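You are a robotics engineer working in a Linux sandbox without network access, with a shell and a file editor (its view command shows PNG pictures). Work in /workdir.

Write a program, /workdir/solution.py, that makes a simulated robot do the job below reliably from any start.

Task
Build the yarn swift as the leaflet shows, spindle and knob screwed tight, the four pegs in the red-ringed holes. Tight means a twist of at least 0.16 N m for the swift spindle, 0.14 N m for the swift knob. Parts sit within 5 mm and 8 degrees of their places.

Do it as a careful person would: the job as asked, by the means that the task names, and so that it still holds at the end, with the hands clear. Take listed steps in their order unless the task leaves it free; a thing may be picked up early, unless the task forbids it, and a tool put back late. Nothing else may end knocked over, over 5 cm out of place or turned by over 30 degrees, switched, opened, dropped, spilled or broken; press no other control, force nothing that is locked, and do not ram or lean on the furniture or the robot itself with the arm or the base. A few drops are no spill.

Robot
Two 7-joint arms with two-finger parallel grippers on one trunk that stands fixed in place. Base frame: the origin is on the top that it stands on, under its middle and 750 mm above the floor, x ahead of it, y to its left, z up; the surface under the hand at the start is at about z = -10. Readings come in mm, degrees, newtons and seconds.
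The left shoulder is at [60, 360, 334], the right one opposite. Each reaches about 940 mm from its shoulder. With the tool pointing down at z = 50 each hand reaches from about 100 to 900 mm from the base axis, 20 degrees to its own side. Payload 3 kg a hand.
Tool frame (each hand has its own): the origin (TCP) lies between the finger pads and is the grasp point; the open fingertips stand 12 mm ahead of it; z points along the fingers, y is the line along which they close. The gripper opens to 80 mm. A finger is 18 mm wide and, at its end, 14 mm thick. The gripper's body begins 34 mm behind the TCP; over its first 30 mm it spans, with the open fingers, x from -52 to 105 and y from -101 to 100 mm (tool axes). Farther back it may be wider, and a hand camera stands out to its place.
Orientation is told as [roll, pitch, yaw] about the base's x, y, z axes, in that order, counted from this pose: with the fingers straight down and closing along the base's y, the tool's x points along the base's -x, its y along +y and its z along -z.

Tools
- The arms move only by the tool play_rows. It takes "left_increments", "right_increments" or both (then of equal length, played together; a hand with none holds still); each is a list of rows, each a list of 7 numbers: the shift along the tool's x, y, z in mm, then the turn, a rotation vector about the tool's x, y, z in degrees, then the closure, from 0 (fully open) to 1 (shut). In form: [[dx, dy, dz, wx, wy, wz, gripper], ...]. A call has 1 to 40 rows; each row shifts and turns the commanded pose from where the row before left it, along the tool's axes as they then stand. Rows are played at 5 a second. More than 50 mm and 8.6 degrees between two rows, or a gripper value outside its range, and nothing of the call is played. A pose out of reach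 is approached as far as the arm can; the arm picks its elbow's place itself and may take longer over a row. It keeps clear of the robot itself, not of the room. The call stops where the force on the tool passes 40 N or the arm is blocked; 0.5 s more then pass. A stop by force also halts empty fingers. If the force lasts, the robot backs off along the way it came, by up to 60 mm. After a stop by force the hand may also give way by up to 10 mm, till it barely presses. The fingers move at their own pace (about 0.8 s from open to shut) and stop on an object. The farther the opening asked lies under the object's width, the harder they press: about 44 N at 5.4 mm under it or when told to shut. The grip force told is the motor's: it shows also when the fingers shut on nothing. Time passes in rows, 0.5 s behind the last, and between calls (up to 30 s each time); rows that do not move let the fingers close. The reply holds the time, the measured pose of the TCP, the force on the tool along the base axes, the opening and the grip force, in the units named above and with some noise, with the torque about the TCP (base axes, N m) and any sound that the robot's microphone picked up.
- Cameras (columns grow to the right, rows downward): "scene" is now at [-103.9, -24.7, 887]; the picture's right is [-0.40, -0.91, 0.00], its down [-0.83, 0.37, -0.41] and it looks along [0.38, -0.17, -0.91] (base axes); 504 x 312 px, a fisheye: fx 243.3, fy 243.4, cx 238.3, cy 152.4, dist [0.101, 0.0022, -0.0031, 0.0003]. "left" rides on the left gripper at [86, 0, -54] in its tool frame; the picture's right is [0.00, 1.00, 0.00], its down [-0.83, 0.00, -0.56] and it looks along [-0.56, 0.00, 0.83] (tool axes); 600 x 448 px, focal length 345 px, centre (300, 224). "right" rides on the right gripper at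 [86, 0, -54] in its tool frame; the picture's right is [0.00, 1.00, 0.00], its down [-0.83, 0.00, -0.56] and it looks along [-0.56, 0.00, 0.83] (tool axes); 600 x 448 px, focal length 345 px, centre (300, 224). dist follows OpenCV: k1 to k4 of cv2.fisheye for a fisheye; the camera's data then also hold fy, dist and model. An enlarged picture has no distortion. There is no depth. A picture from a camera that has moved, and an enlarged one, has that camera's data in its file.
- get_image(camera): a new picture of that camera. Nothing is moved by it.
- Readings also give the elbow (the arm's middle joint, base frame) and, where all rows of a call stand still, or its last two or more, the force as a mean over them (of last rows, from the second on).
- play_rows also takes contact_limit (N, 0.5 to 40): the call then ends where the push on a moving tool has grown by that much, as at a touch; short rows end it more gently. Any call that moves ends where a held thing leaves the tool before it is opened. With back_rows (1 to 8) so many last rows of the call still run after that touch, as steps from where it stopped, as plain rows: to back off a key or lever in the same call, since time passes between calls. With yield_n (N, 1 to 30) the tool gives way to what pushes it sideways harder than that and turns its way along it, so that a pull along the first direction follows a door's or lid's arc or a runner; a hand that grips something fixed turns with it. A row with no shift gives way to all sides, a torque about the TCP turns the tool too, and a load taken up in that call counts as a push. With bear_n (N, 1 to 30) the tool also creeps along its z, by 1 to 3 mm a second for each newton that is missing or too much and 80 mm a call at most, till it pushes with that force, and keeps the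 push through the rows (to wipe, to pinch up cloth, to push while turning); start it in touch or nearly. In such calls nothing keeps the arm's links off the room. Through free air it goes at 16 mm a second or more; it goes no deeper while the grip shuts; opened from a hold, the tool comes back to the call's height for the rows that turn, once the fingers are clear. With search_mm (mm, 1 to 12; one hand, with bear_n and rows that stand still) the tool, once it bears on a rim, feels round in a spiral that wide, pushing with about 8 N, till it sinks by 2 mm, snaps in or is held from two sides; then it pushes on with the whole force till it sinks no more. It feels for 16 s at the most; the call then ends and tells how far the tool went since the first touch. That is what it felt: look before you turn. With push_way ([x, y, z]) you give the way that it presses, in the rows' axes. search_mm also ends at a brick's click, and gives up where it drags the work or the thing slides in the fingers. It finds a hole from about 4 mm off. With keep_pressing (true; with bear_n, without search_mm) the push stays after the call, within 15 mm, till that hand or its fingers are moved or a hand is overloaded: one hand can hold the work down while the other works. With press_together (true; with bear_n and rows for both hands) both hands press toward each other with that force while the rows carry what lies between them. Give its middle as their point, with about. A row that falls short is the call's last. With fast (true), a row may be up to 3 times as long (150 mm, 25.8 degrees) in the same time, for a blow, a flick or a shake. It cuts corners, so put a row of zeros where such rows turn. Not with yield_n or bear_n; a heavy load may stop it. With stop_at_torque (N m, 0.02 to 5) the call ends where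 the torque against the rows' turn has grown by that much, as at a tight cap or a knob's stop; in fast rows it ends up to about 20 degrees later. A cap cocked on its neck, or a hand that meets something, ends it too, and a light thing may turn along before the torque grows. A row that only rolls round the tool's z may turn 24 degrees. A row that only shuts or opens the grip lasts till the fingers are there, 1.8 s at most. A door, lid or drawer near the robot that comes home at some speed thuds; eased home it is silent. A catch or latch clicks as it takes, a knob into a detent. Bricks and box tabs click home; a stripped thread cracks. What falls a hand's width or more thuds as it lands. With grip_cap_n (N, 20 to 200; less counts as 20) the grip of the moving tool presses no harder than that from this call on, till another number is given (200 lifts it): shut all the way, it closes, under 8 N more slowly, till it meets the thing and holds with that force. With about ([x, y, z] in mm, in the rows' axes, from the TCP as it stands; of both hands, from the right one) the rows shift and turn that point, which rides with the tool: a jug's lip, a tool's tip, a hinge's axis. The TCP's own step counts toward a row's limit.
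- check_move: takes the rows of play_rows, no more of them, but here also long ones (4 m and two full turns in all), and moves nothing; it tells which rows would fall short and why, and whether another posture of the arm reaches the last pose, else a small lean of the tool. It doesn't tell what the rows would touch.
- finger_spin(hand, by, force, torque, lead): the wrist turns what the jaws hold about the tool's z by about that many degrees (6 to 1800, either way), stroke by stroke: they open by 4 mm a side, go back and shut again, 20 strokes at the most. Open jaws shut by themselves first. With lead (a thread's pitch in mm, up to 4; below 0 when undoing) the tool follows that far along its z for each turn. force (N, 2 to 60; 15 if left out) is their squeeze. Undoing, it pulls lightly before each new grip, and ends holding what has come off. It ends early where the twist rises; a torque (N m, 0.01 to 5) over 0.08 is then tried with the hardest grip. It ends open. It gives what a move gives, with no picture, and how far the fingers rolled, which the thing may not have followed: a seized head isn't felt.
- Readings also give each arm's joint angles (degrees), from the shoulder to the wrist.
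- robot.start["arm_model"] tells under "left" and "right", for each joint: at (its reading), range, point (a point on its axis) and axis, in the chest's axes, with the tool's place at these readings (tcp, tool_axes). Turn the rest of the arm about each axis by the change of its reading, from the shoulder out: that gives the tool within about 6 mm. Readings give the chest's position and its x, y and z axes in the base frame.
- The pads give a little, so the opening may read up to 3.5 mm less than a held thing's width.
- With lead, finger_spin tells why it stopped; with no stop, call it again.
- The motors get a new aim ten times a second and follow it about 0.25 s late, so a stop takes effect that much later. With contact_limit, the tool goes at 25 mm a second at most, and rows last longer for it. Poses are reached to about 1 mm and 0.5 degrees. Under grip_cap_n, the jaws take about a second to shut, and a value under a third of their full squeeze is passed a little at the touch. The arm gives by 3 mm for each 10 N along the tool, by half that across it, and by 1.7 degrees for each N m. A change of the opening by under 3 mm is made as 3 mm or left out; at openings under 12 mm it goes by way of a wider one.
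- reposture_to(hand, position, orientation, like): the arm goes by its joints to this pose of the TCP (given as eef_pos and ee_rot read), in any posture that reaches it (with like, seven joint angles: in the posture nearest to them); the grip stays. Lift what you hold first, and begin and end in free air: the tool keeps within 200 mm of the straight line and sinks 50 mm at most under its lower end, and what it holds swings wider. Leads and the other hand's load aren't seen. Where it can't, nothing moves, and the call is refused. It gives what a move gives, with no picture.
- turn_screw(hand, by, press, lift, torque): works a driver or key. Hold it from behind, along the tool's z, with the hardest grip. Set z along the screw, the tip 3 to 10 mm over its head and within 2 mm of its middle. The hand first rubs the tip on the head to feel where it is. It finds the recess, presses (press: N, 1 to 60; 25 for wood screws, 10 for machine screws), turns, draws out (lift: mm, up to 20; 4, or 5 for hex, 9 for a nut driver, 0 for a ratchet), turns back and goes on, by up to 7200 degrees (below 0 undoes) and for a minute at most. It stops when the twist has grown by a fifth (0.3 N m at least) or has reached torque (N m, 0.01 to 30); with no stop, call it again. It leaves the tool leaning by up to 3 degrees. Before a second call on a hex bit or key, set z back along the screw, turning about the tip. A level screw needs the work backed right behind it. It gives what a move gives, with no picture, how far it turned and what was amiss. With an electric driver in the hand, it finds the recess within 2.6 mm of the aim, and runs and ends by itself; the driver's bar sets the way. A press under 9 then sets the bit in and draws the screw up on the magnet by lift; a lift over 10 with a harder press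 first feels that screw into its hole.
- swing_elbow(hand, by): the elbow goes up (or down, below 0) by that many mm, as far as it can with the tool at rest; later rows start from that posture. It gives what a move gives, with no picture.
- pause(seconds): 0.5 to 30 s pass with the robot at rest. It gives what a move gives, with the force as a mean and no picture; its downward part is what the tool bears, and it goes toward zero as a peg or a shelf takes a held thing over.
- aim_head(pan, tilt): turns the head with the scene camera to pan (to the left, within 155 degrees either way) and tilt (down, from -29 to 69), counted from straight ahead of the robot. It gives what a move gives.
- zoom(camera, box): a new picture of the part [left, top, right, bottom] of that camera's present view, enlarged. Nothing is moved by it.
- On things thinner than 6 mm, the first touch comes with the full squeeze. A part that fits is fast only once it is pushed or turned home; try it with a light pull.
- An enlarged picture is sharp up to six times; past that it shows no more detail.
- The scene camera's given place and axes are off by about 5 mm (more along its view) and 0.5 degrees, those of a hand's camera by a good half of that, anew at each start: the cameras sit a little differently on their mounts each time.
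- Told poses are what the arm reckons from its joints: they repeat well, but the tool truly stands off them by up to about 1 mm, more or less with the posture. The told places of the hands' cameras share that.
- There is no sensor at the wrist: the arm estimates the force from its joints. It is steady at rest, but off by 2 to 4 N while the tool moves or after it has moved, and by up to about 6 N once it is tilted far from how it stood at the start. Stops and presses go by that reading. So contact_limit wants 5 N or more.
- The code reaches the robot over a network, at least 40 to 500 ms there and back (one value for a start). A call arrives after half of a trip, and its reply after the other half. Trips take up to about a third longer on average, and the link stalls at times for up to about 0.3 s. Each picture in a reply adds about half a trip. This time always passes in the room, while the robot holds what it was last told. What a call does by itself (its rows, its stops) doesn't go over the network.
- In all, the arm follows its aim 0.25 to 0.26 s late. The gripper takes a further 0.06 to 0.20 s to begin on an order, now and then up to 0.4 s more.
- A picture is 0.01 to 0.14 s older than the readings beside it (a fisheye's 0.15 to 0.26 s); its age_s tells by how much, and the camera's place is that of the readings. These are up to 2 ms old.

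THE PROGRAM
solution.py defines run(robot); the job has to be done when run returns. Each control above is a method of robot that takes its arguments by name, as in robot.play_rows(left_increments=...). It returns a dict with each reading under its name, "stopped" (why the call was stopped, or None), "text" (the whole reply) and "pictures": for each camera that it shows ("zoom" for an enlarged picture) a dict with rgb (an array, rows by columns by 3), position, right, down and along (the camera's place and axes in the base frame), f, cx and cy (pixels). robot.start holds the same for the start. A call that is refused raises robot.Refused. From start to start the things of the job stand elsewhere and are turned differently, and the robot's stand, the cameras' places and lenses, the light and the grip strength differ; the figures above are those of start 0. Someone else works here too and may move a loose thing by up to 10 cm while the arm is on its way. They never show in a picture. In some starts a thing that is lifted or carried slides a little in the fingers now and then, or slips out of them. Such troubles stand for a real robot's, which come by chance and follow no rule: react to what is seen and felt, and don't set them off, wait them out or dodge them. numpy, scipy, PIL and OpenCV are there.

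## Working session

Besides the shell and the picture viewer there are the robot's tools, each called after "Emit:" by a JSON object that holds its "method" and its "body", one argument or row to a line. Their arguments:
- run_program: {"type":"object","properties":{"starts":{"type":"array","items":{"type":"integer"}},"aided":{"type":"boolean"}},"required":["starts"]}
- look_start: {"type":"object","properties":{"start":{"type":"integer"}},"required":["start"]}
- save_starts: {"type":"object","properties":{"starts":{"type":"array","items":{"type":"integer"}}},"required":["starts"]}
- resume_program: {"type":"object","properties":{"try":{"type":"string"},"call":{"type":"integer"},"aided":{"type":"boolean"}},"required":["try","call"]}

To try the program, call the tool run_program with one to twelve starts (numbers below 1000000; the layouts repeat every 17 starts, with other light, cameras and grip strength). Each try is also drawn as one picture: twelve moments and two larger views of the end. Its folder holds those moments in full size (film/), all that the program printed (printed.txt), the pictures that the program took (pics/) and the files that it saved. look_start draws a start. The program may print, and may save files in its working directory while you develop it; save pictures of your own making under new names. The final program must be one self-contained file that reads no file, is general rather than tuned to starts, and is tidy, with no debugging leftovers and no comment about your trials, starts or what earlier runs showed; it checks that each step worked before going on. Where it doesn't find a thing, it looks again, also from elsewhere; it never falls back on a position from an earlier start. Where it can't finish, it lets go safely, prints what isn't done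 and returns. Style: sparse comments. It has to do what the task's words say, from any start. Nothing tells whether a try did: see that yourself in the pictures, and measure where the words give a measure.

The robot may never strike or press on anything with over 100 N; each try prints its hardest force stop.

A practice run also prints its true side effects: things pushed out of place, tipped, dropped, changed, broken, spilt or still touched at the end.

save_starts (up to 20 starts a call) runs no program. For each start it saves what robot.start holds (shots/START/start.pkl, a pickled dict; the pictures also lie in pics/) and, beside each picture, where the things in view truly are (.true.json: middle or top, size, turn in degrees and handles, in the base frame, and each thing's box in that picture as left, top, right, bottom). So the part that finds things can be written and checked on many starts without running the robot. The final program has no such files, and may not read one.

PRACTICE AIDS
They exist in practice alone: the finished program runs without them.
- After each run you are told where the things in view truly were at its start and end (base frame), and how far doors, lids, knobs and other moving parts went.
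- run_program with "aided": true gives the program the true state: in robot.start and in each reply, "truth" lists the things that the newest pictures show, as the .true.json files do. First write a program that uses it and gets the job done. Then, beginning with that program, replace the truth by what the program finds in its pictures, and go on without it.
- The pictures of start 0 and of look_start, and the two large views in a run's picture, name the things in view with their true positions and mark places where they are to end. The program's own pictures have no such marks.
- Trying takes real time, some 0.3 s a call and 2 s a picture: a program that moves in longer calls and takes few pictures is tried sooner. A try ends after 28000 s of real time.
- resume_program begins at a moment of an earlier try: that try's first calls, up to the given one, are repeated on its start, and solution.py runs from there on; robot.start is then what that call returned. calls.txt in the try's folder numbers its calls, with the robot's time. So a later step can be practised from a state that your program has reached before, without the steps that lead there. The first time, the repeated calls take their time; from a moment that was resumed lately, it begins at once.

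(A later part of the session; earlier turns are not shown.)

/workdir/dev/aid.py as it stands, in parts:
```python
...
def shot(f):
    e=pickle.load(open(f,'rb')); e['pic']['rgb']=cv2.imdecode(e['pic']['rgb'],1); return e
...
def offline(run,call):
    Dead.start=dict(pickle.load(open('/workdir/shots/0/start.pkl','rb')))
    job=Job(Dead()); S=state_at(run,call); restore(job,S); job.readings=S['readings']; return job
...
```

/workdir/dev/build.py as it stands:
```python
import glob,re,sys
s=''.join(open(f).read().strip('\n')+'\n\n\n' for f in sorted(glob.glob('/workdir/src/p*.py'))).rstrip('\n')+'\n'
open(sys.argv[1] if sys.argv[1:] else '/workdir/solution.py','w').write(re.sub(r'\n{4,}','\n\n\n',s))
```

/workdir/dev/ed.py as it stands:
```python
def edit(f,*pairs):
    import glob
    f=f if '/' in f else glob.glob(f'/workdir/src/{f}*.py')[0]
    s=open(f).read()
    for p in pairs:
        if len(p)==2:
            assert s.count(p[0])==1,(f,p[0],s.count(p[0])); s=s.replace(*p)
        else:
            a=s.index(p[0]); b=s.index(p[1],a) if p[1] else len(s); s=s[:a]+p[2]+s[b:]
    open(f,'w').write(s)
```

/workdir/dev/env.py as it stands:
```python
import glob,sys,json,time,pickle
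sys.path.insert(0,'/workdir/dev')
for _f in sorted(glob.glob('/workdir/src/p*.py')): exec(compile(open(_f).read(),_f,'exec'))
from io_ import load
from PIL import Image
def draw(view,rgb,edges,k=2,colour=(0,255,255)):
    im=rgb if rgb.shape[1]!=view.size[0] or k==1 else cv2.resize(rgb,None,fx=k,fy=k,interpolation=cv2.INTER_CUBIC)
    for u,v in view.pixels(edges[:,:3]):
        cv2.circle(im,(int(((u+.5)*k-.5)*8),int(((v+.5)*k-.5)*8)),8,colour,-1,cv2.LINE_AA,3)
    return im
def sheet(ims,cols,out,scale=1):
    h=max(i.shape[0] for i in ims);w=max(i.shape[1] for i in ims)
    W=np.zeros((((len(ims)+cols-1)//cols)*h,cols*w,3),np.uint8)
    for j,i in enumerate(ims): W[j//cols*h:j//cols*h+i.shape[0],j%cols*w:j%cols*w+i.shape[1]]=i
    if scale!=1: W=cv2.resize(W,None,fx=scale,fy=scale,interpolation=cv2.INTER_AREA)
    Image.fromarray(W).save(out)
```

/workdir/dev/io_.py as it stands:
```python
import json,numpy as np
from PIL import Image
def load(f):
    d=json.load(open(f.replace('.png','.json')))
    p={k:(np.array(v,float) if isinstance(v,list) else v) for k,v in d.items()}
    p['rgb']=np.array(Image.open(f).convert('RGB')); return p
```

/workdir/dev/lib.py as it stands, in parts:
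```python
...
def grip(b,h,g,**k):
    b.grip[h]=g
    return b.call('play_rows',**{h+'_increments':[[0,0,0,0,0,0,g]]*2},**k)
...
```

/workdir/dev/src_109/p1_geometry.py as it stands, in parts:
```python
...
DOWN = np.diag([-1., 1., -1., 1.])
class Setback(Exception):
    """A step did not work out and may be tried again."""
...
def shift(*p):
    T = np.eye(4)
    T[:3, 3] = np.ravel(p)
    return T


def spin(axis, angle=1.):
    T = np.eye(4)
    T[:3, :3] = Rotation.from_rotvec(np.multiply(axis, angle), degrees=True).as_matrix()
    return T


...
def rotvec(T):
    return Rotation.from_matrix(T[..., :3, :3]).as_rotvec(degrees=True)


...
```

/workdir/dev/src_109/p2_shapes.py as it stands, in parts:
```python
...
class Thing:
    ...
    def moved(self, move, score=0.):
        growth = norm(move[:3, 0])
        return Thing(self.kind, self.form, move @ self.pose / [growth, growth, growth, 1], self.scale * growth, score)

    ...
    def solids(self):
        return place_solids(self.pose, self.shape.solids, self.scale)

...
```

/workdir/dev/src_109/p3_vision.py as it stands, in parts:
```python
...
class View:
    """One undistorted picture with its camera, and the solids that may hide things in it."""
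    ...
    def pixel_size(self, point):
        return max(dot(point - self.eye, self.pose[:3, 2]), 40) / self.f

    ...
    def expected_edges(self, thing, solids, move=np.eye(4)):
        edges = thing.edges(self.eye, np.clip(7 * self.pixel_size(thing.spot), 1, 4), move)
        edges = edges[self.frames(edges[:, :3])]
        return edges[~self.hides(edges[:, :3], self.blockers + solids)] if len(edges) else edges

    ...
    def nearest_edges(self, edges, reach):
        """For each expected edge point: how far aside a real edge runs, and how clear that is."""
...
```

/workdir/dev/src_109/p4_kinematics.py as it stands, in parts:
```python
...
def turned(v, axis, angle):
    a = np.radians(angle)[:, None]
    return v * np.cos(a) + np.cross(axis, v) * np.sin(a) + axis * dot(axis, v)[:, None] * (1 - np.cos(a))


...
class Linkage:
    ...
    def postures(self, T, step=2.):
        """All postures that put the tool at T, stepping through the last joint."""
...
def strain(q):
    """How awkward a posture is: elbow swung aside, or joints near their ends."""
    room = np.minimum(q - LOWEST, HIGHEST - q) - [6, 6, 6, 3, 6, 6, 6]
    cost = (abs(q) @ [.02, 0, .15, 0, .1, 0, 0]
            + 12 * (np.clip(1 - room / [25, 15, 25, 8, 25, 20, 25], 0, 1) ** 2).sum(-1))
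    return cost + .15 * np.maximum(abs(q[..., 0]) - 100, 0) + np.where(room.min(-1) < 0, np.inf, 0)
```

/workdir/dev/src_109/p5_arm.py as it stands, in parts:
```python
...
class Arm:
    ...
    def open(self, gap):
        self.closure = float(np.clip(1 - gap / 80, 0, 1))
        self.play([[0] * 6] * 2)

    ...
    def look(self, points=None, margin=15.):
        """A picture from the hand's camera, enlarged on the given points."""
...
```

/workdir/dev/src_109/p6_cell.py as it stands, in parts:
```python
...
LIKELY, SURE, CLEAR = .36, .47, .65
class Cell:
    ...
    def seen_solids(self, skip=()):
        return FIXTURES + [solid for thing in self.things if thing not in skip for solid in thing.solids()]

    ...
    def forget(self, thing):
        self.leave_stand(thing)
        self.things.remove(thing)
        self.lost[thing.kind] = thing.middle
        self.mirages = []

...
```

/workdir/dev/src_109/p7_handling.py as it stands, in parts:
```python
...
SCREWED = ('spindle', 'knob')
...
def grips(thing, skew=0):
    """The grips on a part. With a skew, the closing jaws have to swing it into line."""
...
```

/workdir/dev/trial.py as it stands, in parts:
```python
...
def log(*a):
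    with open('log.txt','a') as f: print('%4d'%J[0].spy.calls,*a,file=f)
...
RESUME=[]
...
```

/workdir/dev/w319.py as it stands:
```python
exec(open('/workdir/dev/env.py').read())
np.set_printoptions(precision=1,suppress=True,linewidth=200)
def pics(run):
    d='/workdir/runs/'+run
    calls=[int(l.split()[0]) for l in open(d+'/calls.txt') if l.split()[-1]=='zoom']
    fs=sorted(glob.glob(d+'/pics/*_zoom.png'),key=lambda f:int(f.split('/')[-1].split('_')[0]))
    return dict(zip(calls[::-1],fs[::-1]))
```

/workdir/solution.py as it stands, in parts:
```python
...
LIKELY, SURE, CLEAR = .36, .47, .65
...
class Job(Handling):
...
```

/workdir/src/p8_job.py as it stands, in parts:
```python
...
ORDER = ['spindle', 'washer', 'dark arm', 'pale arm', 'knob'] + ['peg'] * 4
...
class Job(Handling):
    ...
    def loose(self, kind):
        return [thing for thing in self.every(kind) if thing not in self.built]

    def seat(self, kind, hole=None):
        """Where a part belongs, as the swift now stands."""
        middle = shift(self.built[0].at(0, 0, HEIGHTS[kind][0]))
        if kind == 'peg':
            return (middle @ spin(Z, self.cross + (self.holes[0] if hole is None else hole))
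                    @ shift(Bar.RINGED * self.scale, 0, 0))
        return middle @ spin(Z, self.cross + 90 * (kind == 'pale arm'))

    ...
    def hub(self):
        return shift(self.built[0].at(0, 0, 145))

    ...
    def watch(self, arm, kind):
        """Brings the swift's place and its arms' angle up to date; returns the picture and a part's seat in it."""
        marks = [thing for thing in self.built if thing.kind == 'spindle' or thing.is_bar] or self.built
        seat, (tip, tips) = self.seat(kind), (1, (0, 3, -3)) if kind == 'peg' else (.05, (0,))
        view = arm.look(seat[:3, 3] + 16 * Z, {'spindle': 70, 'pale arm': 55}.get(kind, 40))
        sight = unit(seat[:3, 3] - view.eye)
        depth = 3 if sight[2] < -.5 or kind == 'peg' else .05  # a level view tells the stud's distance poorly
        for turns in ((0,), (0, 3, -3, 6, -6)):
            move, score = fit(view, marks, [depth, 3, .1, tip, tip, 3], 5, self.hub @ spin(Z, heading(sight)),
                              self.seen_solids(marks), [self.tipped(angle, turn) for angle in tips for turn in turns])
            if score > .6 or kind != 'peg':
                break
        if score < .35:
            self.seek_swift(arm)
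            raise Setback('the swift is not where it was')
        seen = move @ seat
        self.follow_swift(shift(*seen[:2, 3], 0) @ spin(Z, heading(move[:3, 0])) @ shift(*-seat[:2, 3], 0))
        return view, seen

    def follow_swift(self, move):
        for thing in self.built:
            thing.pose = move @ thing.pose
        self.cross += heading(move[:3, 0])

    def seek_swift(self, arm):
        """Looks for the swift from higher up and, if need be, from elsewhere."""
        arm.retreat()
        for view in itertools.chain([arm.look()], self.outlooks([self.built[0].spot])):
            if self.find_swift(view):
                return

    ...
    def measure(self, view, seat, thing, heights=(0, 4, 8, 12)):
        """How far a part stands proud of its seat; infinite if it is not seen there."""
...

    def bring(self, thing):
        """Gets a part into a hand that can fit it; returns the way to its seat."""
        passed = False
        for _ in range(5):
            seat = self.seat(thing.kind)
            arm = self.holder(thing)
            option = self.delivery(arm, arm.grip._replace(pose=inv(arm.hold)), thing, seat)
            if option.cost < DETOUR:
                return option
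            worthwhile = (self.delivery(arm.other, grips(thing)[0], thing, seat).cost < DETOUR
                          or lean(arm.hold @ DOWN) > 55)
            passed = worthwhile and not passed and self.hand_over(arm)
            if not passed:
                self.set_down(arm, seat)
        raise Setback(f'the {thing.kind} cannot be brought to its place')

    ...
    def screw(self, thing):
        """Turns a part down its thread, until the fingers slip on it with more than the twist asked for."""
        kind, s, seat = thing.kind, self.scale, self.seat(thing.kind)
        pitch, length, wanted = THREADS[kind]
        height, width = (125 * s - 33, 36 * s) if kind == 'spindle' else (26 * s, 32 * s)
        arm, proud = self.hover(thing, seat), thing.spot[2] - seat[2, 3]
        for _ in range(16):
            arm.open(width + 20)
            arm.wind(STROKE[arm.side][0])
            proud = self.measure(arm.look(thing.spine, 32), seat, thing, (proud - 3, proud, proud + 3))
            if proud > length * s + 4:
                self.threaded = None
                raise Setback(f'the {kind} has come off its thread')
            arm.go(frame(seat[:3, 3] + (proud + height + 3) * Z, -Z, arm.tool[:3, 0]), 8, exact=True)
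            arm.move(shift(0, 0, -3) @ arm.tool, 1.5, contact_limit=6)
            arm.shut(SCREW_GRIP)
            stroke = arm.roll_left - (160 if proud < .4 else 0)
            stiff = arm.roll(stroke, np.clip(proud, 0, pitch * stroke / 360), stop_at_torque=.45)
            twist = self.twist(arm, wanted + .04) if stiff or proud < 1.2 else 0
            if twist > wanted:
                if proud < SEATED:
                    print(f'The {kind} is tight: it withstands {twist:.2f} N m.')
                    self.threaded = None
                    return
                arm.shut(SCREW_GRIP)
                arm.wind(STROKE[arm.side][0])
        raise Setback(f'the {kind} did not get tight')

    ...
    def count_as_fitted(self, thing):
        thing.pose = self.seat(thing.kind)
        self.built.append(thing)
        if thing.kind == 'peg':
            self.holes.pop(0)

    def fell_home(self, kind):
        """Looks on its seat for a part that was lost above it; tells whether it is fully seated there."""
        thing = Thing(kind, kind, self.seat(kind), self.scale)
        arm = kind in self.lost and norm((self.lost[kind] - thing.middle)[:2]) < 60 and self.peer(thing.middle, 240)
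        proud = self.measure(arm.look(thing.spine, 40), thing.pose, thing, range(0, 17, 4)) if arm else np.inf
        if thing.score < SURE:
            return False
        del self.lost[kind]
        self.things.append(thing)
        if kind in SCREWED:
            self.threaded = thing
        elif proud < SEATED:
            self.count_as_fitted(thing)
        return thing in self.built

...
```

```bash
cd /workdir; cat dev/aid.py; cat >> dev/w319.py <<'E'
exec(open('/workdir/dev/aid.py').read())
E
cat dev/ringtest.py | head -30; cat dev/swifttest.py | head -30
```

```text
def true_things(truth):
    """Poses from the practice truth."""
    out=[]; s=None
    for t in truth:
        if 'arm' in t['name'] and t['tilt']<3: s=t['size'][0]/380
    if s is None:
        s=[t['size'][0]/170 for t in truth if 'foot' in t['name']][0]
    for t in truth:
        n=t['name']; c=np.array(t['centre'],float)
        kind={'limestone swift foot':'foot','brass washer':'washer','dark swift arm':'dark arm','pale swift arm':'pale arm','skein peg':'peg','swift spindle':'spindle','swift knob':'knob','leaflet':'leaflet'}.get(n)
        if kind is None: continue
        sh=SHAPES[kind]
        if kind=='leaflet':
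            k=t['size'][0]/426
            out.append(Thing(kind,kind,shift(c[0],c[1],t['foot_top_z'][0])@spin(Z,t['yaw'])@shift(0,-t['size'][1]/2,0),k)); continue
        L=22 if 'arm' in kind else sh.h[-1]
        if t['tilt']>60 and 'arm' not in kind: T=shift(c)@spin(Z,t['yaw']+180)@spin(Y,90)@shift(0,0,-L*s/2)
        else: T=shift(c)@spin(Z,t['yaw'])@shift(0,0,-L*s/2)
        out.append(Thing(kind,{'washer':'washer on block','peg':'peg in block'}.get(kind,kind) if t['tilt']<20 and c[2]<100 else kind,T,s))
    return out,s
def layout(i):
    T={}
    for j in [i%17]+[k for k in (17,28,34,45,51,62) if k%17==i%17]:
        for f in sorted(glob.glob(f'/workdir/shots/{j}/pics/*.true.json')):
            for t in json.load(open(f))['things']:
                if not any(u['name']==t['name'] and norm(np.subtract(u['centre'],t['centre']))<10 for u in T.values()): T[len(T)]=t
    if i%17==10: T[99]=dict(name='leaflet',centre=[635,-274,116],size=[398,182,251],yaw=-108,tilt=0,foot_top_z=[-9,242])
    return list(T.values())

def spy_on(c):
    """Saves every enlarged picture with the readings beside it."""
    import os; os.makedirs('d',exist_ok=True)
    call=c.call
    def spy(name,**k):
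        r=call(name,**k); spy.calls+=1
        if 'truth' in r: spy.truth=r['truth']
        if name in('zoom','get_image'):
            p=dict(r['pictures']['zoom' if name=='zoom' else k['camera']]); p['rgb']=cv2.imencode('.png',p['rgb'])[1]
            pickle.dump(dict(pic=p,name=name,args=k,tag=spy.tag,readings={a:b for a,b in c.readings.items() if a not in('pictures','truth')},truth=r.get('truth')),open(f'd/{spy.calls:04d}.pkl','wb'))
        return r
    spy.calls=0; spy.tag=''; c.call=spy
    return spy
def shot(f):
    e=pickle.load(open(f,'rb')); e['pic']['rgb']=cv2.imdecode(e['pic']['rgb'],1); return e
class Replay:
    """Stands in for the robot: gives back the saved pictures of a collecting run in their order."""
    class Refused(Exception): pass
    def __init__(self,run):
        self.shots=[shot(f) for f in sorted(glob.glob(f'/workdir/runs/{run}/d/*.pkl'))]; self.i=0
        self.start=dict(pickle.load(open('/workdir/shots/0/start.pkl','rb')))
        self.truth=[e['truth'] for e in self.shots if e['name']=='get_image'][0]
    def cell(self):
        c=Cell(self); c.readings=self.shots[0]['readings']; c.park=lambda:None; return c
    def aim_head(self,**k): return {}
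    def next(self,key):
        self.i+=1; return {'pictures':{key:self.shots[self.i-1]['pic']}}
    def get_image(self,camera): return self.next(camera)
    def zoom(self,**k): return self.next('zoom')
def rgb_of(v):
    mix=np.array([[.33,.33,.33],[.8,-.8,0],[.3,.3,-.6]]); return np.clip(v.colours@inv(mix).T*115,0,255).astype(np.uint8)

def snapshot(self):
    return dict(things=[dict(vars(t)) for t in self.things],built=[self.things.index(t) for t in self.built],
        plain={k:v for k,v in vars(self).items() if k not in('robot','readings','things','built','arms','spy','call','leave_stand','mirages','threaded')},threaded=self.things.index(self.threaded) if self.threaded else None,
        readings={a:b for a,b in self.readings.items() if a not in('pictures','truth')},
        arms=[dict(mount=a.mount,mount_error=a.mount_error,hold=a.hold,closure=a.closure,trail=a.trail,grip=a.grip and tuple(a.grip),load=self.things.index(a.load) if a.load else None) for a in self.arms])
def restore(job,S):
    job.things=[]
    for d in S['things']:
        t=Thing.__new__(Thing); t.misses=0; t.socket=None; vars(t).update(d); job.things.append(t)
    job.built=[job.things[i] for i in S['built']]; vars(job).update(S['plain']); job.threaded=None if S.get('threaded') is None else job.things[S['threaded']]
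    for a,d in zip(job.arms,S['arms']):
        vars(a).update(d); a.doubt=np.eye(4); a.grip=d['grip'] and Grip(*(*d['grip'],0)[:5]); a.load=None if d['load'] is None else job.things[d['load']]
def state_at(run,call):
    """The job's state as the given call returned and just before the next one."""
    return pickle.load(open(glob.glob(f'/workdir/runs/{run}*/s/{call:04d}.pkl')[0],'rb'))
class Dead:
    class Refused(Exception): pass
    start=None
def offline(run,call):
    Dead.start=dict(pickle.load(open('/workdir/shots/0/start.pkl','rb')))
    job=Job(Dead()); S=state_at(run,call); restore(job,S); job.readings=S['readings']; return job
def overview_of(f):
    import os
    fs=[g for g in sorted(glob.glob(os.path.dirname(f)+'/*.pkl')) if g>=f][:8]
    R=Replay.__new__(Replay); R.shots=[shot(g) for g in fs]; R.i=0; R.start=dict(pickle.load(open('/workdir/shots/0/start.pkl','rb')))
    c=R.cell(); return c,c.overview()
exec(open('/workdir/dev/env.py').read()); exec(open('/workdir/dev/aid.py').read())
import os,re
out=[]
for d in sorted(glob.glob('/workdir/runs/*/log.txt'))[-40:]:
    run=d.split('/')[-2]; L=open(d).read().split('\n')
    for a,b in zip(L,L[1:]+['']):
        if 'watch peg' in a and ('short' in b or 'stopped' in b or 'red ring' in b):
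            k=int(a.split()[0])
            try: c=offline(run,k); e=shot(os.path.dirname(d)+'/d/%04d.pkl'%k)
            except Exception: continue
            arm=c.arms[e['args']['camera']=='right']; c.zoom=lambda *a:e['pic']
            if not arm.load: continue
            view,seat=c.watch(arm,'peg'); holes=carry(seat,np.array([(x-140,0,16) for x in Bar.HOLES])*c.scale)
            r=[redness(view,h,c.scale) for h in holes]; out.append((round(float(r[1]-max(r[0],r[2])),2),run[:3]+run[9:],k,round(lean(arm.tool@DOWN))))
print(len(out),sorted(out)[:10],np.median([o[0] for o in out]))
exec(open('/workdir/dev/plantest.py').read().split("if __name")[0])
np.set_printoptions(precision=1,suppress=True,linewidth=200)
def views(run):
    d=glob.glob(f'/workdir/runs/{run}*')[0]
    calls=[int(l.split()[0]) for l in open(d+'/calls.txt') if l.split()[-1]=='zoom']
    fs=dict(zip(calls,sorted(glob.glob(d+'/pics/*_zoom.json'),key=lambda f:int(f.split('/')[-1].split('_')[0]))))
    def get(c,gap=48):
        p=json.load(open(fs[c])); p['rgb']=np.array(Image.open(fs[c][:-4]+'png').convert('RGB')); v=View(p)
        v.tool=v.pose@inv(frame((86,0,-54),(-.5615,0,.8274),Y)); v.blockers=FIXTURES+place_solids(v.tool,finger_solids(gap)); return v
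    return get
V=views('102_start316')
def state(cross):
    c=world(10,Job); c.cross=cross
    for kind in ORDER[:7]:
        th=c.loose(kind)[-1]; c.leave_stand(th); c.count_as_fitted(th)
    return c
if __name__=='__main__':
  c=state(105); foot=c.built[0]
  for k in (551,555,636,640,743,747,832,838,858,1008,1019):
    v=V(k); so=c.seen_solids(c.built); t=time.time()
    G=c.candidates(v,'foot',RESTS['foot'][0],so,foot.spot[:2]+[[-130],[130]],4)
    true=c.refine(v,foot.moved(shift(13,-29,0) if k>835 else np.eye(4)),so,7)
    print(k,v.tool[:3,3],'%.0f'%heading(v.tool[:3,3]-foot.spot),[(g.spot[:2],round(float(g.score),2)) for g in G[:2]],'true',true.spot[:2],'%.2f'%true.score,'%.1fs'%(time.time()-t))
```

```bash
cd /workdir; cat >> dev/w319.py <<'E'
P=pics('109_start319')
def scene(c,upto,gap):
    job=offline('110_start319',320); arm=job.arms[0]; p=load(P[c])
    for kind in ORDER[3:upto]: job.count_as_fitted(job.loose(kind)[0])
    tool=View(p).pose@inv(arm.mount)
    job.readings=dict(job.readings,left_eef_pos=tool[:3,3],left_ee_rot=Rotation.from_matrix((tool@DOWN)[:3,:3]).as_euler('xyz',degrees=True),left_finger_gap=gap)
    job.readings['left_joint angles']=arm.linkage.postures(tool)[np.argmin(strain(arm.linkage.postures(tool)))]
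    job.zoom=lambda *a:p
    return job,arm,p
def overlay(v,p,things,solids):
    im=np.clip(p['rgb']*1.5,0,255).astype(np.uint8)
    for t in things:
        e=v.expected_edges(t,solids+[x for o in things if o is not t for x in o.solids()]); a,cl=v.nearest_edges(e,max(2.5,.6/v.pixel_size(t.spot)))
        im=draw(v,im,e[cl>.5],1,(0,255,0)); im=draw(v,im,e[(cl<=.5)&(cl>.15)],1,(255,255,0)); im=draw(v,im,e[cl<=.15],1,(255,0,0))
    return im
E
cat > /tmp/a.py <<'E'
exec(open('/workdir/dev/w319.py').read())
ims=[]; _fit=fit; L=[]
def fit(*a,**k):
    r=_fit(*a,**k); L.append(r); return r
for c in (340,361,747):
    job,arm,p=scene(c,3,28); t=job.loose('pale arm')[0]; arm.load=t; arm.grip=grips(t)[0]; arm.hold=inv(arm.grip.pose); t.pose=arm.tool@arm.hold
    job.seek_swift=lambda a:None
    try: job.watch(arm,'pale arm')
    except Setback: job.follow_swift(L[-1][0])
    print(c,'%.2f'%L[-1][1],job.built[0].spot,job.cross,np.median(p['rgb']))
    marks=[job.built[1],job.built[3]]; ims.append(overlay(arm.look(),p,marks,job.seen_solids(marks)))
for c in (792,800,814):
    job,arm,p=scene(782,4,30); job.watch(arm,'knob'); sp=job.built[0].spot
    job,arm,p=scene(c,4,50); t=job.loose('knob')[0]; job.follow_swift(shift(sp-job.built[0].spot))
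    if c==814: job.follow_swift(shift(-5,5,0))
    v=arm.look(); r=job.measure(v,job.seat('knob'),t); t.pose=L[-1][0]@job.seat('knob'); print(c,r,'%.2f'%t.score,t.spot-job.seat('knob')[:3,3],np.median(p['rgb']),v.pixel_size(t.spot))
    ims.append(overlay(v,p,[t],job.seen_solids([t])))
    m,s=fit(v,[t],[3,3,3,1,1,0],5,shift(t.middle),job.seen_solids([t])); print('   free %.2f'%s,t.moved(m).spot-job.seat('knob')[:3,3],rotvec(m))
sheet(ims,3,'/tmp/s.png',.85)
E
python /tmp/a.py
```

```text
340 0.35 [387.3 165.9  -6.1] 89.6584493735755 83.0
361 0.33 [387.5 166.   -6.1] 89.68146314624087 82.0
747 0.39 [386.9 167.   -6.1] 90.1070061789394 77.0
792 inf 0.13 [-0.1  0.2  6.4] 69.0 0.15560775112947825
   free 0.80 [-2.8  3.6  4.6] [-0.1 -0.   0. ]
800 inf 0.12 [-0.  -0.  12.3] 76.0 0.23131260958348554
   free 0.11 [ 0.2  0.6 13.4] [-0.3  0.1  0. ]
814 5.095329669346256 0.75 [ 1.3 -0.1  5.1] 58.0 0.19505548356164107
   free 0.77 [ 1.7 -0.3  4.2] [ 0.2 -0.1  0. ]
```

View /tmp/s.png

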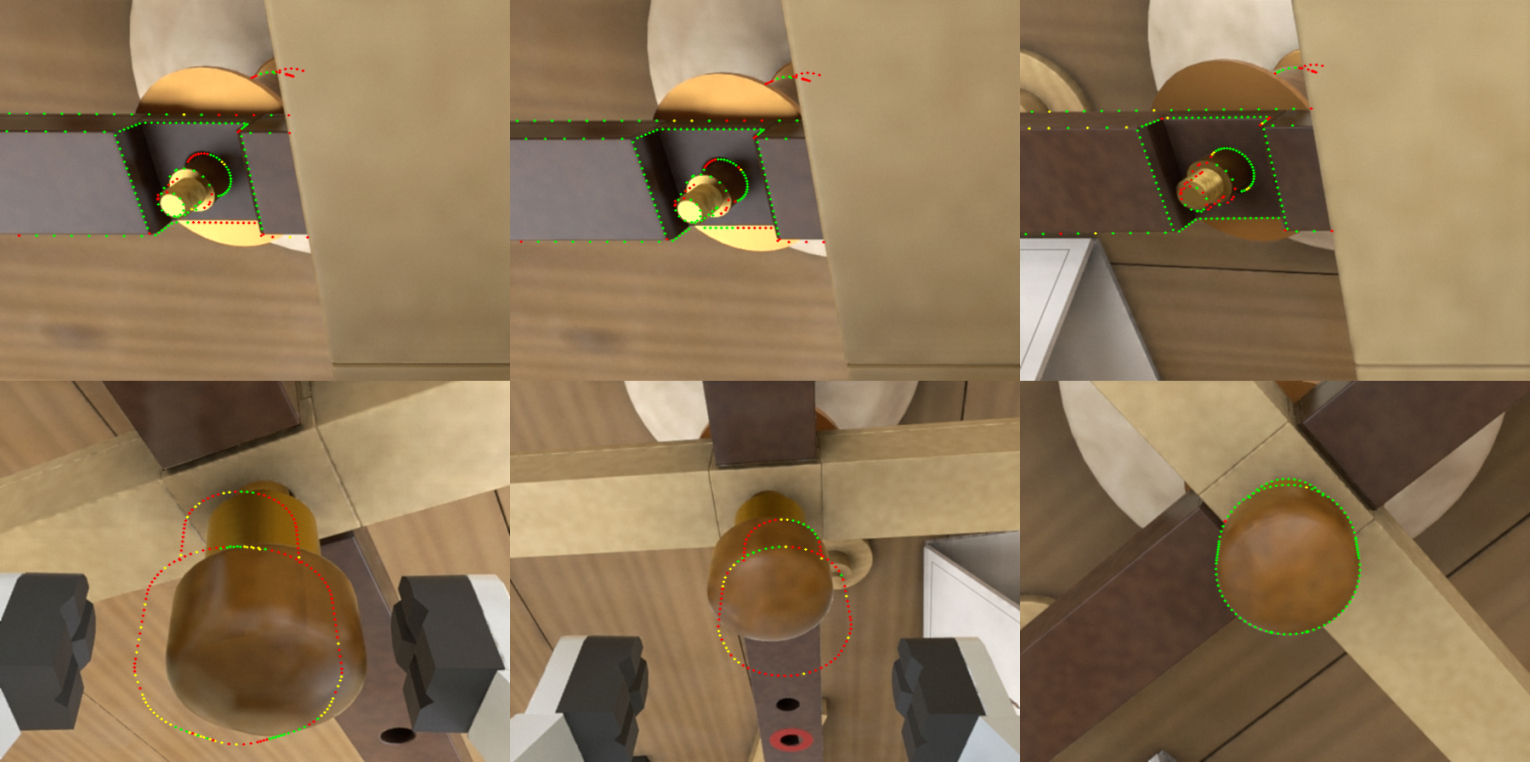

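```bash
cd /workdir; for k in "spindle" "washer" "dark arm" "pale arm" "knob" "peg"; do echo -n "$k: "; cat $(ls runs/*/log.txt | tail -70) | grep "watch $k" | sed "s/.*watch $k //" | cut -d' ' -f1 | python -c "
import sys,numpy as np; v=np.array(sys.stdin.read().split(),float); print(len(v),np.percentile(v,[0,2,10,50,90]).round(2))"; done; cat > /tmp/a.py <<'E'
exec(open('/workdir/dev/w319.py').read())
ims=[]; _fit=fit; L=[]
def fit(*a,**k):
    r=_fit(*a,**k); L.append(r); return r
for c,n,kind in ((340,3,'pale arm'),(361,3,'pale arm'),(722,3,'pale arm'),(747,3,'pale arm'),(750,3,'pale arm'),(779,4,'knob'),(782,4,'knob')):
    job,arm,p=scene(c,n,28); t=job.loose(kind)[0]; arm.load=t; arm.grip=grips(t)[0]; arm.hold=inv(arm.grip.pose); t.pose=arm.tool@arm.hold
    job.seek_swift=lambda a:None
    try: job.watch(arm,kind)
    except Setback: job.follow_swift(L[-1][0])
    print(c,'%.2f'%L[-1][1],job.built[0].spot,'%.1f'%job.cross)
    v=arm.look(); F=[]
    for m in [job.built[1]]+job.built[3:]:
        mv,s=fit(v,[m],[2,2,1,1,1,1] if m.is_bar else [2,2,.5,.1,.1,0],4,job.hub,job.seen_solids([m]),[shift(x,y,0) for x in (-2,0,2) for y in (-2,0,2)]); print('    ',m.kind,'%.2f'%s,(mv@job.hub)[:3,3],rotvec(mv)); F.append(m.moved(mv))
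    ims.append(overlay(v,p,F,job.seen_solids([job.built[1]]+job.built[3:])))
sheet(ims,4,'/tmp/s.png',.75)
E
python /tmp/a.py
```

```text
spindle: 84 [0.65 0.68 0.71 0.78 0.82]
washer: 111 [0.63 0.64 0.69 0.74 0.79]
dark arm: 114 [0.41 0.46 0.5  0.58 0.65]
pale arm: 108 [0.37 0.38 0.43 0.5  0.57]
knob: 73 [0.41 0.46 0.5  0.6  0.66]
peg: 331 [0.38 0.67 0.75 0.83 0.88]
340 0.35 [387.3 165.9  -6.1] 89.7
     spindle 0.43 [387.  165.4 129.1] [-0.   0.1  0. ]
     dark arm 0.54 [387.5 166.9 128.1] [ 1.4 -0.7  0.2]
361 0.33 [387.5 166.   -6.1] 89.7
     spindle 0.42 [387.1 165.6 129. ] [-0.  0.  0.]
     dark arm 0.53 [387.6 167.1 128.1] [ 1.5 -0.8  0.1]
722 0.34 [387.2 165.7  -6.1] 89.6
     spindle 0.43 [386.8 165.3 129. ] [0. 0. 0.]
     dark arm 0.52 [387.4 166.7 128.3] [ 1.3 -0.7  0.2]
747 0.39 [386.9 167.   -6.1] 90.1
     spindle 0.47 [386.3 166.4 129.4] [-0.  0.  0.]
     dark arm 0.55 [387.2 166.4 128.2] [-0.7  0.1 -0.2]
750 0.36 [386.8 167.   -6.1] 89.4
     spindle 0.56 [386.5 166.3 129.1] [-0.  -0.1  0. ]
     dark arm 0.51 [387.3 166.3 128.3] [-0.7 -0.1  0.4]
779 0.51 [386.5 166.2  -6.1] 89.5
     spindle 0.57 [386.5 165.6 129.3] [0. 0. 0.]
     dark arm 0.61 [386.5 166.2 129.4] [-0.  -0.4  0. ]
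     pale arm 0.80 [385.8 166.3 128.7] [ 0.3  0.5 -0. ]
782 0.47 [385.6 166.3  -6.1] 89.6
     spindle 0.50 [386.  165.7 129.2] [0. 0. 0.]
     dark arm 0.70 [387.6 166.7 126.7] [-0.1 -0.4 -0.1]
     pale arm 0.73 [385.6 166.4 128.5] [ 0.2  0.2 -0. ]
```

View /tmp/s.png

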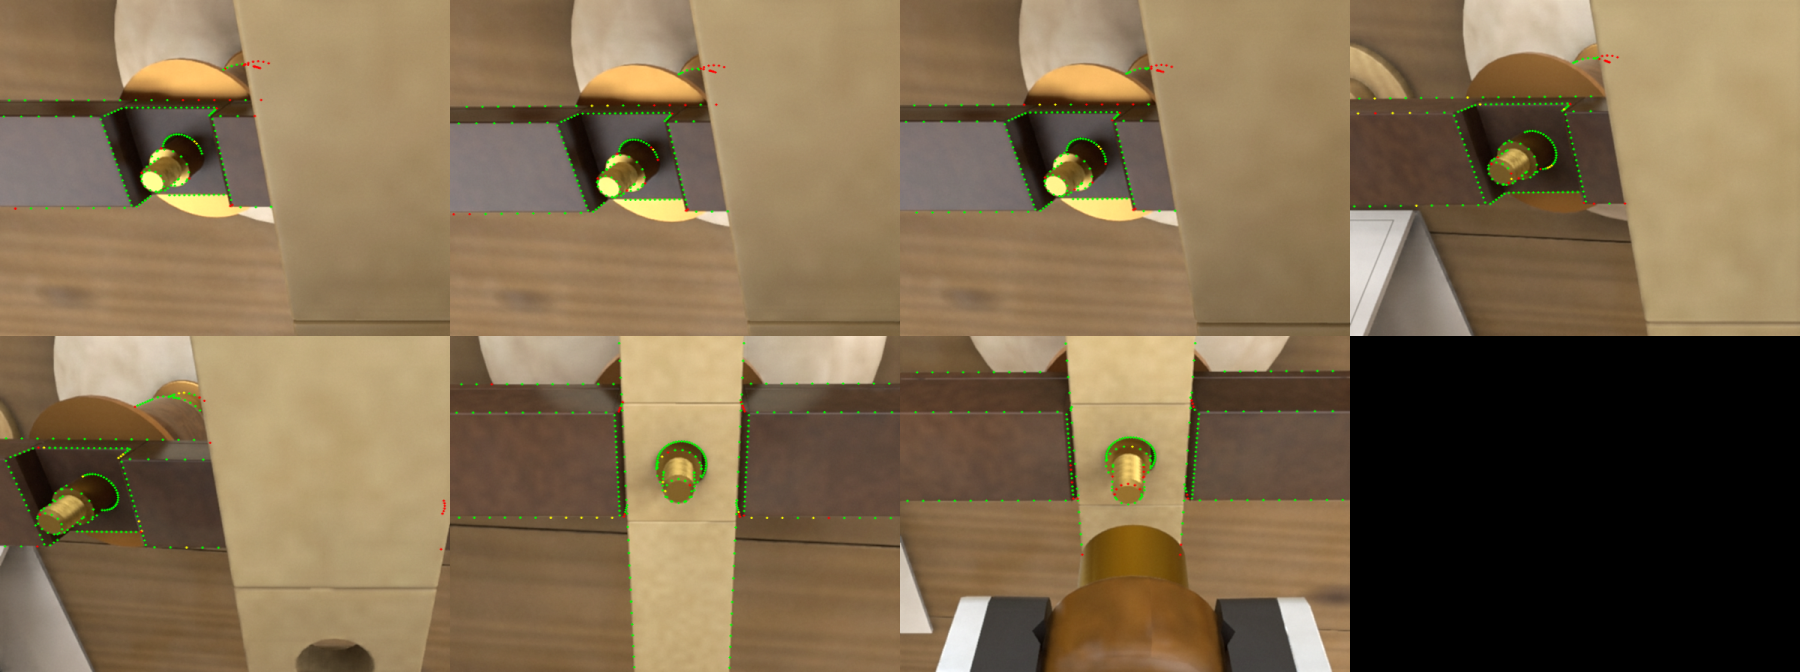

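```bash
cd /workdir; nproc; cat > dev/watchtest.py <<'E'
exec(open('/workdir/dev/env.py').read()); exec(open('/workdir/dev/aid.py').read())
import os,multiprocessing
cv2.setNumThreads(1); _fit=fit; L=[]
def fit(*a,**k):
    r=_fit(*a,**k); L.append(r); return r
def one(a):
    run,k,kind=a; rng=np.random.default_rng(k); out=[]
    for d in (0,3,5,8,12,20,35):
        try: c=offline(run,k-1); e=shot(f'/workdir/runs/{run}/d/%04d.pkl'%k)
        except Exception: return []
        arm=c.arms[e['args']['camera']=='right']; c.zoom=lambda *a:e['pic']; c.seek_swift=lambda a:None
        true=c.hub[:3,3]; c.follow_swift(shift(d*spin(Z,rng.uniform(0,360))[:3,0])); hub=c.hub
        try: c.watch(arm,kind)
        except Setback: pass
        out.append((kind,d,L[-1][1],norm((L[-1][0]@hub)[:3,3]-true)))
    return out
jobs=[]
for d in sorted(glob.glob('/workdir/runs/*/log.txt'))[-45:]:
    for l in open(d):
        for kind in ('dark arm','pale arm','knob'):
            if 'watch '+kind in l: jobs.append((d.split('/')[-2],int(l.split()[0]),kind))
R=sum(multiprocessing.Pool(4).map(one,jobs),[])
for kind in ('dark arm','pale arm','knob'):
    for name,lo,hi in (('ok',0,1.5),('near',1.5,3),('wrong',3,1e9)):
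        v=[r[2] for r in R if r[0]==kind and lo<=r[3]<hi]
        if v: print(kind,name,len(v),np.percentile(v,[0,2,10,50,90,98,100]).round(2))
E
time OMP_NUM_THREADS=1 python dev/watchtest.py
```

```text
2
dark arm ok 186 [0.18 0.45 0.49 0.57 0.63 0.68 0.69]
dark arm near 11 [0.1  0.11 0.14 0.26 0.41 0.41 0.42]
dark arm wrong 370 [0.   0.04 0.08 0.15 0.25 0.3  0.37]
pale arm ok 213 [0.22 0.37 0.41 0.49 0.57 0.6  0.61]
pale arm near 20 [0.15 0.17 0.27 0.4  0.56 0.56 0.56]
pale arm wrong 292 [0.04 0.06 0.08 0.14 0.25 0.33 0.47]
knob ok 143 [0.4  0.43 0.49 0.57 0.64 0.7  0.73]
knob near 11 [0.21 0.25 0.41 0.5  0.71 0.71 0.71]
knob wrong 217 [0.04 0.07 0.09 0.17 0.33 0.53 0.66]
real	1m49.811s
user	3m33.364s
sys	0m2.996s
```

```bash
cd /workdir; python - <<'E'
exec(open('/workdir/dev/ed.py').read())
edit('p8',
("""        if score < .35:
            self.seek_swift(arm)
""","""        if score < .35 - .05 * (kind == 'pale arm') - .05 * (self.setbacks > 1):  # a lone arm sits loosest
            arm.barred.append(arm.tool)
            self.seek_swift(arm)
"""),
("""    def bring(self, thing):
""","""    def measure_threaded(self, view, seat, thing, heights):
        \"\"\"Measures a part on its thread, which may have drawn the foot aside as it was turned.\"\"\"
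        proud = self.measure(view, seat, thing, heights)
        if thing.score < SURE:
            guess = Thing(thing.kind, thing.kind, seat, self.scale)
            move, score = fit(view, [guess], [3, 3, 3, .1, .1, 0], 5, seat, self.seen_solids([thing]),
                              [shift(5 * way + height * Z) for way in (0 * X, X, Y, -X, -Y) for height in heights])
            if score > SURE + .08:
                self.follow_swift(shift(*(move @ seat - seat)[:2, 3], 0))
                proud = self.measure(view, self.seat(thing.kind), thing, heights)
        return proud

    def bring(self, thing):
"""),
("""            proud = self.measure(arm.look(thing.spine, 32), seat, thing, (proud - 3, proud, proud + 3))
            if proud > length * s + 4:
                self.threaded = None
                raise Setback(f'the {kind} has come off its thread')
""","""            proud = self.measure_threaded(arm.look(thing.spine, 32), seat, thing, (proud - 3, proud, proud + 3))
            if proud > length * s + 4:
                self.threaded = None
                if proud == np.inf:
                    self.forget(thing)
                raise Setback(f'the {kind} is not seen on its thread')
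            seat = self.seat(kind)
"""),
("""        proud = self.measure(arm.look(thing.spine, 40), thing.pose, thing, range(0, 17, 4)) if arm else np.inf
""","""        measure = self.measure_threaded if kind in SCREWED else self.measure
        proud = measure(arm.look(thing.spine, 40), thing.pose, thing, range(0, 17, 4)) if arm else np.inf
"""))
E
cat > /tmp/a.py <<'E'
exec(open('/workdir/dev/w319.py').read())
for c,h in ((792,(3.5,6.5,9.5)),(798,range(0,17,4)),(800,range(0,17,4)),(814,range(0,17,4)),(779,range(0,17,4)),(756,range(0,17,4))):
    job,arm,p=scene(c,4,50); t=job.loose('knob')[0]; t0=time.time()
    r=job.measure_threaded(arm.look(),job.seat('knob'),t,h); print(c,'%.1f %.2f'%(r,t.score),job.built[0].spot,'%.1fs'%(time.time()-t0))
import multiprocessing
cv2.setNumThreads(1)
def one(a):
    run,k,kind,sc,pr=a; rng=np.random.default_rng(k); out=[]
    for d in (2,4,7,10):
        try: c=offline(run,k-1); e=shot(f'/workdir/runs/{run}/d/%04d.pkl'%k)
        except Exception: return []
        if not c.threaded: return []
        arm=c.arms[e['args']['camera']=='right']; c.zoom=lambda *a:e['pic']
        true=c.hub[:3,3]; c.follow_swift(shift(d*spin(Z,rng.uniform(0,360))[:3,0]))
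        r=c.measure_threaded(arm.look(),c.seat(kind),c.threaded,(pr-2,pr+1,pr+4))
        out.append((kind,d,c.threaded.score,norm(c.hub[:3,3]-true),abs(r-pr),sc))
    return out
jobs=[]
for d in sorted(glob.glob('/workdir/runs/*/log.txt'))[-45:]:
    for l in open(d):
        w=l.split()
        if w[1:2]==['measure'] and w[2] in SCREWED and w[4]!='inf': jobs.append((d.split('/')[-2],int(w[0]),w[2],float(w[3]),float(w[4])))
for kind in SCREWED: print(kind,'logged scores',np.percentile([j[3] for j in jobs if j[2]==kind],[0,1,5,50]).round(2).tolist())
R=sum(multiprocessing.Pool(2).map(one,jobs[::9]),[])
for kind in SCREWED:
    for d in (2,4,7,10):
        v=np.minimum([r[2:] for r in R if r[:2]==(kind,d)],99); print(kind,d,len(v),'aside',np.percentile(v[:,1],[50,90,100]),'proud err',np.percentile(v[:,2],[50,90,100]))
E
time OMP_NUM_THREADS=1 python /tmp/a.py
```

```text
792 4.5 0.80 [382.8 170.   -6.1] 1.4s
798 5.1 0.71 [382.5 169.8  -6.1] 1.5s
800 4.2 0.63 [382.8 169.   -6.1] 1.6s
814 4.4 0.77 [382.2 171.1  -6.1] 1.7s
779 inf 0.09 [386.6 166.4  -6.1] 1.6s
756 inf 0.21 [386.6 166.4  -6.1] 1.2s
spindle logged scores [0.66, 0.67, 0.69, 0.74]
knob logged scores [0.71, 0.72, 0.74, 0.8]
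spindle 2 23 aside [2. 2. 2.] proud err [0.1 0.2 0.3]
spindle 4 23 aside [0.6 1.1 4. ] proud err [0.  0.1 0.7]
spindle 7 23 aside [0.6 0.8 1.2] proud err [0.  0.1 0.1]
spindle 10 23 aside [ 0.6  0.8 10. ] proud err [ 0.   0.1 99. ]
knob 2 18 aside [2. 2. 2.] proud err [0.2 0.3 0.3]
knob 4 18 aside [0.7 2.  4. ] proud err [0.  0.2 0.5]
knob 7 18 aside [0.7 1.1 1.2] proud err [0.  0.1 0.1]
knob 10 18 aside [ 0.7  1.1 10. ] proud err [ 0.   0.1 99. ]
real	1m53.213s
user	3m11.405s
sys	0m0.366s
```

```bash
cd /workdir; python - <<'E'
exec(open('/workdir/dev/ed.py').read())
edit('p8',
("""        if thing.score < SURE:
            guess = Thing(""","""        if thing.score < CLEAR:
            guess = Thing("""),
("if score > SURE + .08:","if score > max(thing.score, SURE) + .08:"))
E
python dev/build.py dev/solution_112.py; awk 'length>120' dev/solution_112.py
cat > dev/r319.py <<'E'
"""Practice only: goes on from the knob on its thread; its third measurement is made to fail."""
exec(open('/workdir/dev/trial.py').read())
RESUME[:]=['110_start319',320]; STOP.update(built=6,setbacks=6)
_restore=restore
def restore(job,S):
    _restore(job,S); job.count_as_fitted(job.loose('pale arm')[0]); job.threaded=k=job.loose('knob')[0]
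    k.pose=shift(0,0,6)@job.seat('knob'); a=job.arms[0]; a.closure=1-a.gap/80; a.grip=grips(k)[0]
    a.trail=[a.tool[:3,3]+100*Z,a.tool[:3,3]+32*Z]
_mt=Job.measure_threaded; N=[]
def _m(self,*a):
    N.append(1); r=_mt(self,*a); log('  foot',self.built[0].spot)
    return np.inf if len(N)==3 else r
Job.measure_threaded=_m
E
echo "exec(open('/workdir/dev/r319.py').read())" > solution.py
```

```text
(no output)
```

Emit:
{"method": "resume_program", "body": {
  "try": "109_start319",
  "call": 790,
  "aided": true
}}

```text
start 319: the program ran to its end; ended at 1332 s after 136 calls; force stops 0; side effects: none; picture: runs/111_start319/film.png
truly, at the start (base frame, mm): limestone swift foot middle [387.0, 166.0, 26.0], turned -174.0 degrees; brass washer middle [400.0, 4.0, 17.0], turned -129.0 degrees; dark swift arm middle [443.0, 288.0, 3.0], turned -3.0 degrees; pale swift arm middle [467.0, 454.0, 3.0], turned 24.0 degrees; skein peg middle [338.0, -193.0, 52.0], turned -111.0 degrees; skein peg middle [322.0, -237.0, 52.0], turned -111.0 degrees; skein peg middle [305.0, -280.0, 52.0], turned -111.0 degrees; skein peg middle [289.0, -324.0, 52.0], turned -111.0 degrees; swift spindle middle [239.0, 91.0, 10.0], turned -132.0 degrees; swift knob middle [291.0, -112.0, 10.0], turned -115.0 degrees; leaflet middle [571.0, -221.0, 136.0], turned -90.0 degrees; washer block middle [400.0, 4.0, 8.0], turned -129.0 degrees; peg block middle [314.0, -259.0, 3.0], turned -111.0 degrees
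truly, at the end (base frame, mm): limestone swift foot middle [383.0, 169.0, 26.0], turned 180.0 degrees; brass washer middle [383.0, 169.0, 127.0], turned 75.0 degrees; dark swift arm middle [383.0, 169.0, 139.0], turned -96.0 degrees; pale swift arm middle [383.0, 169.0, 139.0], turned 173.0 degrees; skein peg middle [397.0, 297.0, 189.0], turned -21.0 degrees; skein peg middle [322.0, -237.0, 52.0], turned -111.0 degrees; skein peg middle [305.0, -280.0, 52.0], turned -111.0 degrees; skein peg middle [289.0, -324.0, 52.0], turned -111.0 degrees; swift spindle middle [383.0, 169.0, 104.0], turned 163.0 degrees; swift knob middle [383.0, 169.0, 168.0], turned -36.0 degrees; washer block middle [400.0, 4.0, 8.0], turned -129.0 degrees
Trying again: the knob is not seen on its thread.
The knob is tight: it withstands 0.21 N m.
```

```bash
cd /workdir; cp dev/solution_112.py solution.py; grep -v "close \| track" runs/111_start319/log.txt | cut -c1-170
```

```text
 328  measure knob 0.10 inf true ('4.4', 0)
 328  measure knob 0.80 5.2 true ('4.4', 0)
 328   foot [382.4 169.4  -6.1]
 337  measure knob 0.80 3.5 true ('3.4', 0)
 337   foot [382.4 169.4  -6.1]
 346  measure knob 0.81 2.8 true ('2.4', 0)
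 346   foot [382.4 169.4  -6.1]
 346 SETBACK the knob is not seen on its thread
 351  measure knob 0.78 3.5 true ('2.4', 0)
 351   foot [382.4 169.4  -6.1]
 359  measure knob 0.77 2.6 true ('2.4', 0)
 359   foot [382.4 169.4  -6.1]
 368  measure knob 0.80 2.0 true ('1.4', 0)
 368   foot [382.4 169.4  -6.1]
 377  measure knob 0.81 1.0 true ('0.4', 0)
 377   foot [382.4 169.4  -6.1]
 403  twist 0.00 3
 406  measure knob 0.79 -0.3 true ('-0.6', 0)
 406   foot [382.4 169.4  -6.1]
 418  twist 0.21 1
 418 ADDED knob t=1271
 420 take peg left cost 4 tilt 1 grip 0 skew 0 [  0.   0. 170.] [ 65.  16.  -2. 109.   0.  53. -27.]
 433  gap 12.0 of 12.1 28.5 [ 1.7 -1.1 -2.2]
 436  inspect peg 0.82 [ 0.6  0.2 -1.4  0.   0.  -0. ]
 436 insert peg left cost 2 [  0.   0. 100.] [ 11. -40.  -1. 157.  -0.  62.  11.]
 440  inspect2 peg 0.80 [-0.1 -0.   0.3 -0.1 -0.2 -0. ]
 441  watch peg 0.84 [15.4 -0.4] -6.8 dz -0.8
 443  inspect2 peg 0.79 [ 0.3  0.1 -0.1  0.1 -0.2  0. ]
 444  watch peg 0.84 [-0.   0.4] -0.0 dz -0.9
 448  short 0.7
 449   stopped play_rows row 14 (left): force on tool changed
 452  clings False 0.73 [-0.9 -3.3 -1.6 -2.4  0.3 -0. ]
 453  watch peg 0.75 [-0.5 -1.1] 0.1 dz -1.1
 453  measure peg 0.80 1.4 true ('1.1', 2)
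 453 ADDED peg t=1328
```

```bash
cd /workdir; python dev/build.py; cmp solution.py dev/solution_112.py; rm -rf dev/src_112; cp -r src dev/src_112; python -B -c "import solution"; sed -n 1,22p solution.py; grep -n "#" solution.py | grep -v -- "-----" | cut -c1-150; grep -n "print(" solution.py
```

```text
"""Builds the yarn swift: spindle, washer, dark arm, pale arm, knob and four pegs.

Things are found by matching the edges of their shapes in the pictures. Each move is planned
against a model of the arms and the things, and each step is checked by sight or touch.
Lengths are in mm, angles in degrees, poses are 4 x 4 matrices in the base frame.
"""
import itertools
from collections import namedtuple
from contextlib import suppress

import cv2
import numpy as np
from numpy.linalg import inv, norm
from scipy.sparse.csgraph import dijkstra
from scipy.spatial import cKDTree
from scipy.spatial.transform import Rotation

X, Y, Z = np.eye(3)
DOWN = np.diag([-1., 1., -1., 1.])


class Setback(Exception):
234:# The ways in which a thing can rest on the table, the usual one first:
235:# its shape, its pose, the step of the turns to try, and the slack of the search.
500:            wanted -= .85 * wanted.mean(0)  # so that mere parallel lines count for little
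565:# What each arm's own control keeps it out of: the two bases and the mast.
569:# A ball is a middle, a radius and the room wanted round it.
780:    # planning
851:    # moving
977:    # looking
1034:# The table stands in a corner of the room.
1185:            if found.score <= SURE:  # a stronger line close by may have drawn the outline aside
1330:# Where the jaws may take a part: offset along x, height, width between the pads, the hand's roll round x, its tilts.
1345:# How far over its seat a held part leaves that seat in the camera's sight.
1429:            return Option()  # the middle hole, or the tip, is out of the camera's sight
1673:# Over the table: where a part's underside ends up, and where it begins to enter.
1676:# The thread's pitch, its length, and the twist that is asked for.
1679:# The setbacks, and the seconds, after which a step is given up.
1742:        depth = 3 if sight[2] < -.5 or kind == 'peg' else .05  # a level view tells the stud's distance poorly
1748:        if score < .35 - .05 * (kind == 'pale arm') - .05 * (self.setbacks > 1):  # a lone arm sits loosest
1913:            # A part that seems to stay short has gone in all the same if it withstands a light pull.
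2120:                if self.setbacks == PATIENCE // 4:  # an empty block may have been moved as well
2007:                    print(f'The {kind} is tight: it withstands {twist:.2f} N m.')
2096:                    print(f'The {arm.load.kind} has left the {arm.name} hand.')
2122:                print(f'Trying again: {reason}.')
2145:        print('The swift is built.')
2147:        print(f'Stopped: {reason}. Not fitted: {", ".join(ORDER[max(len(job.built) - 1, 0):])}.')
```

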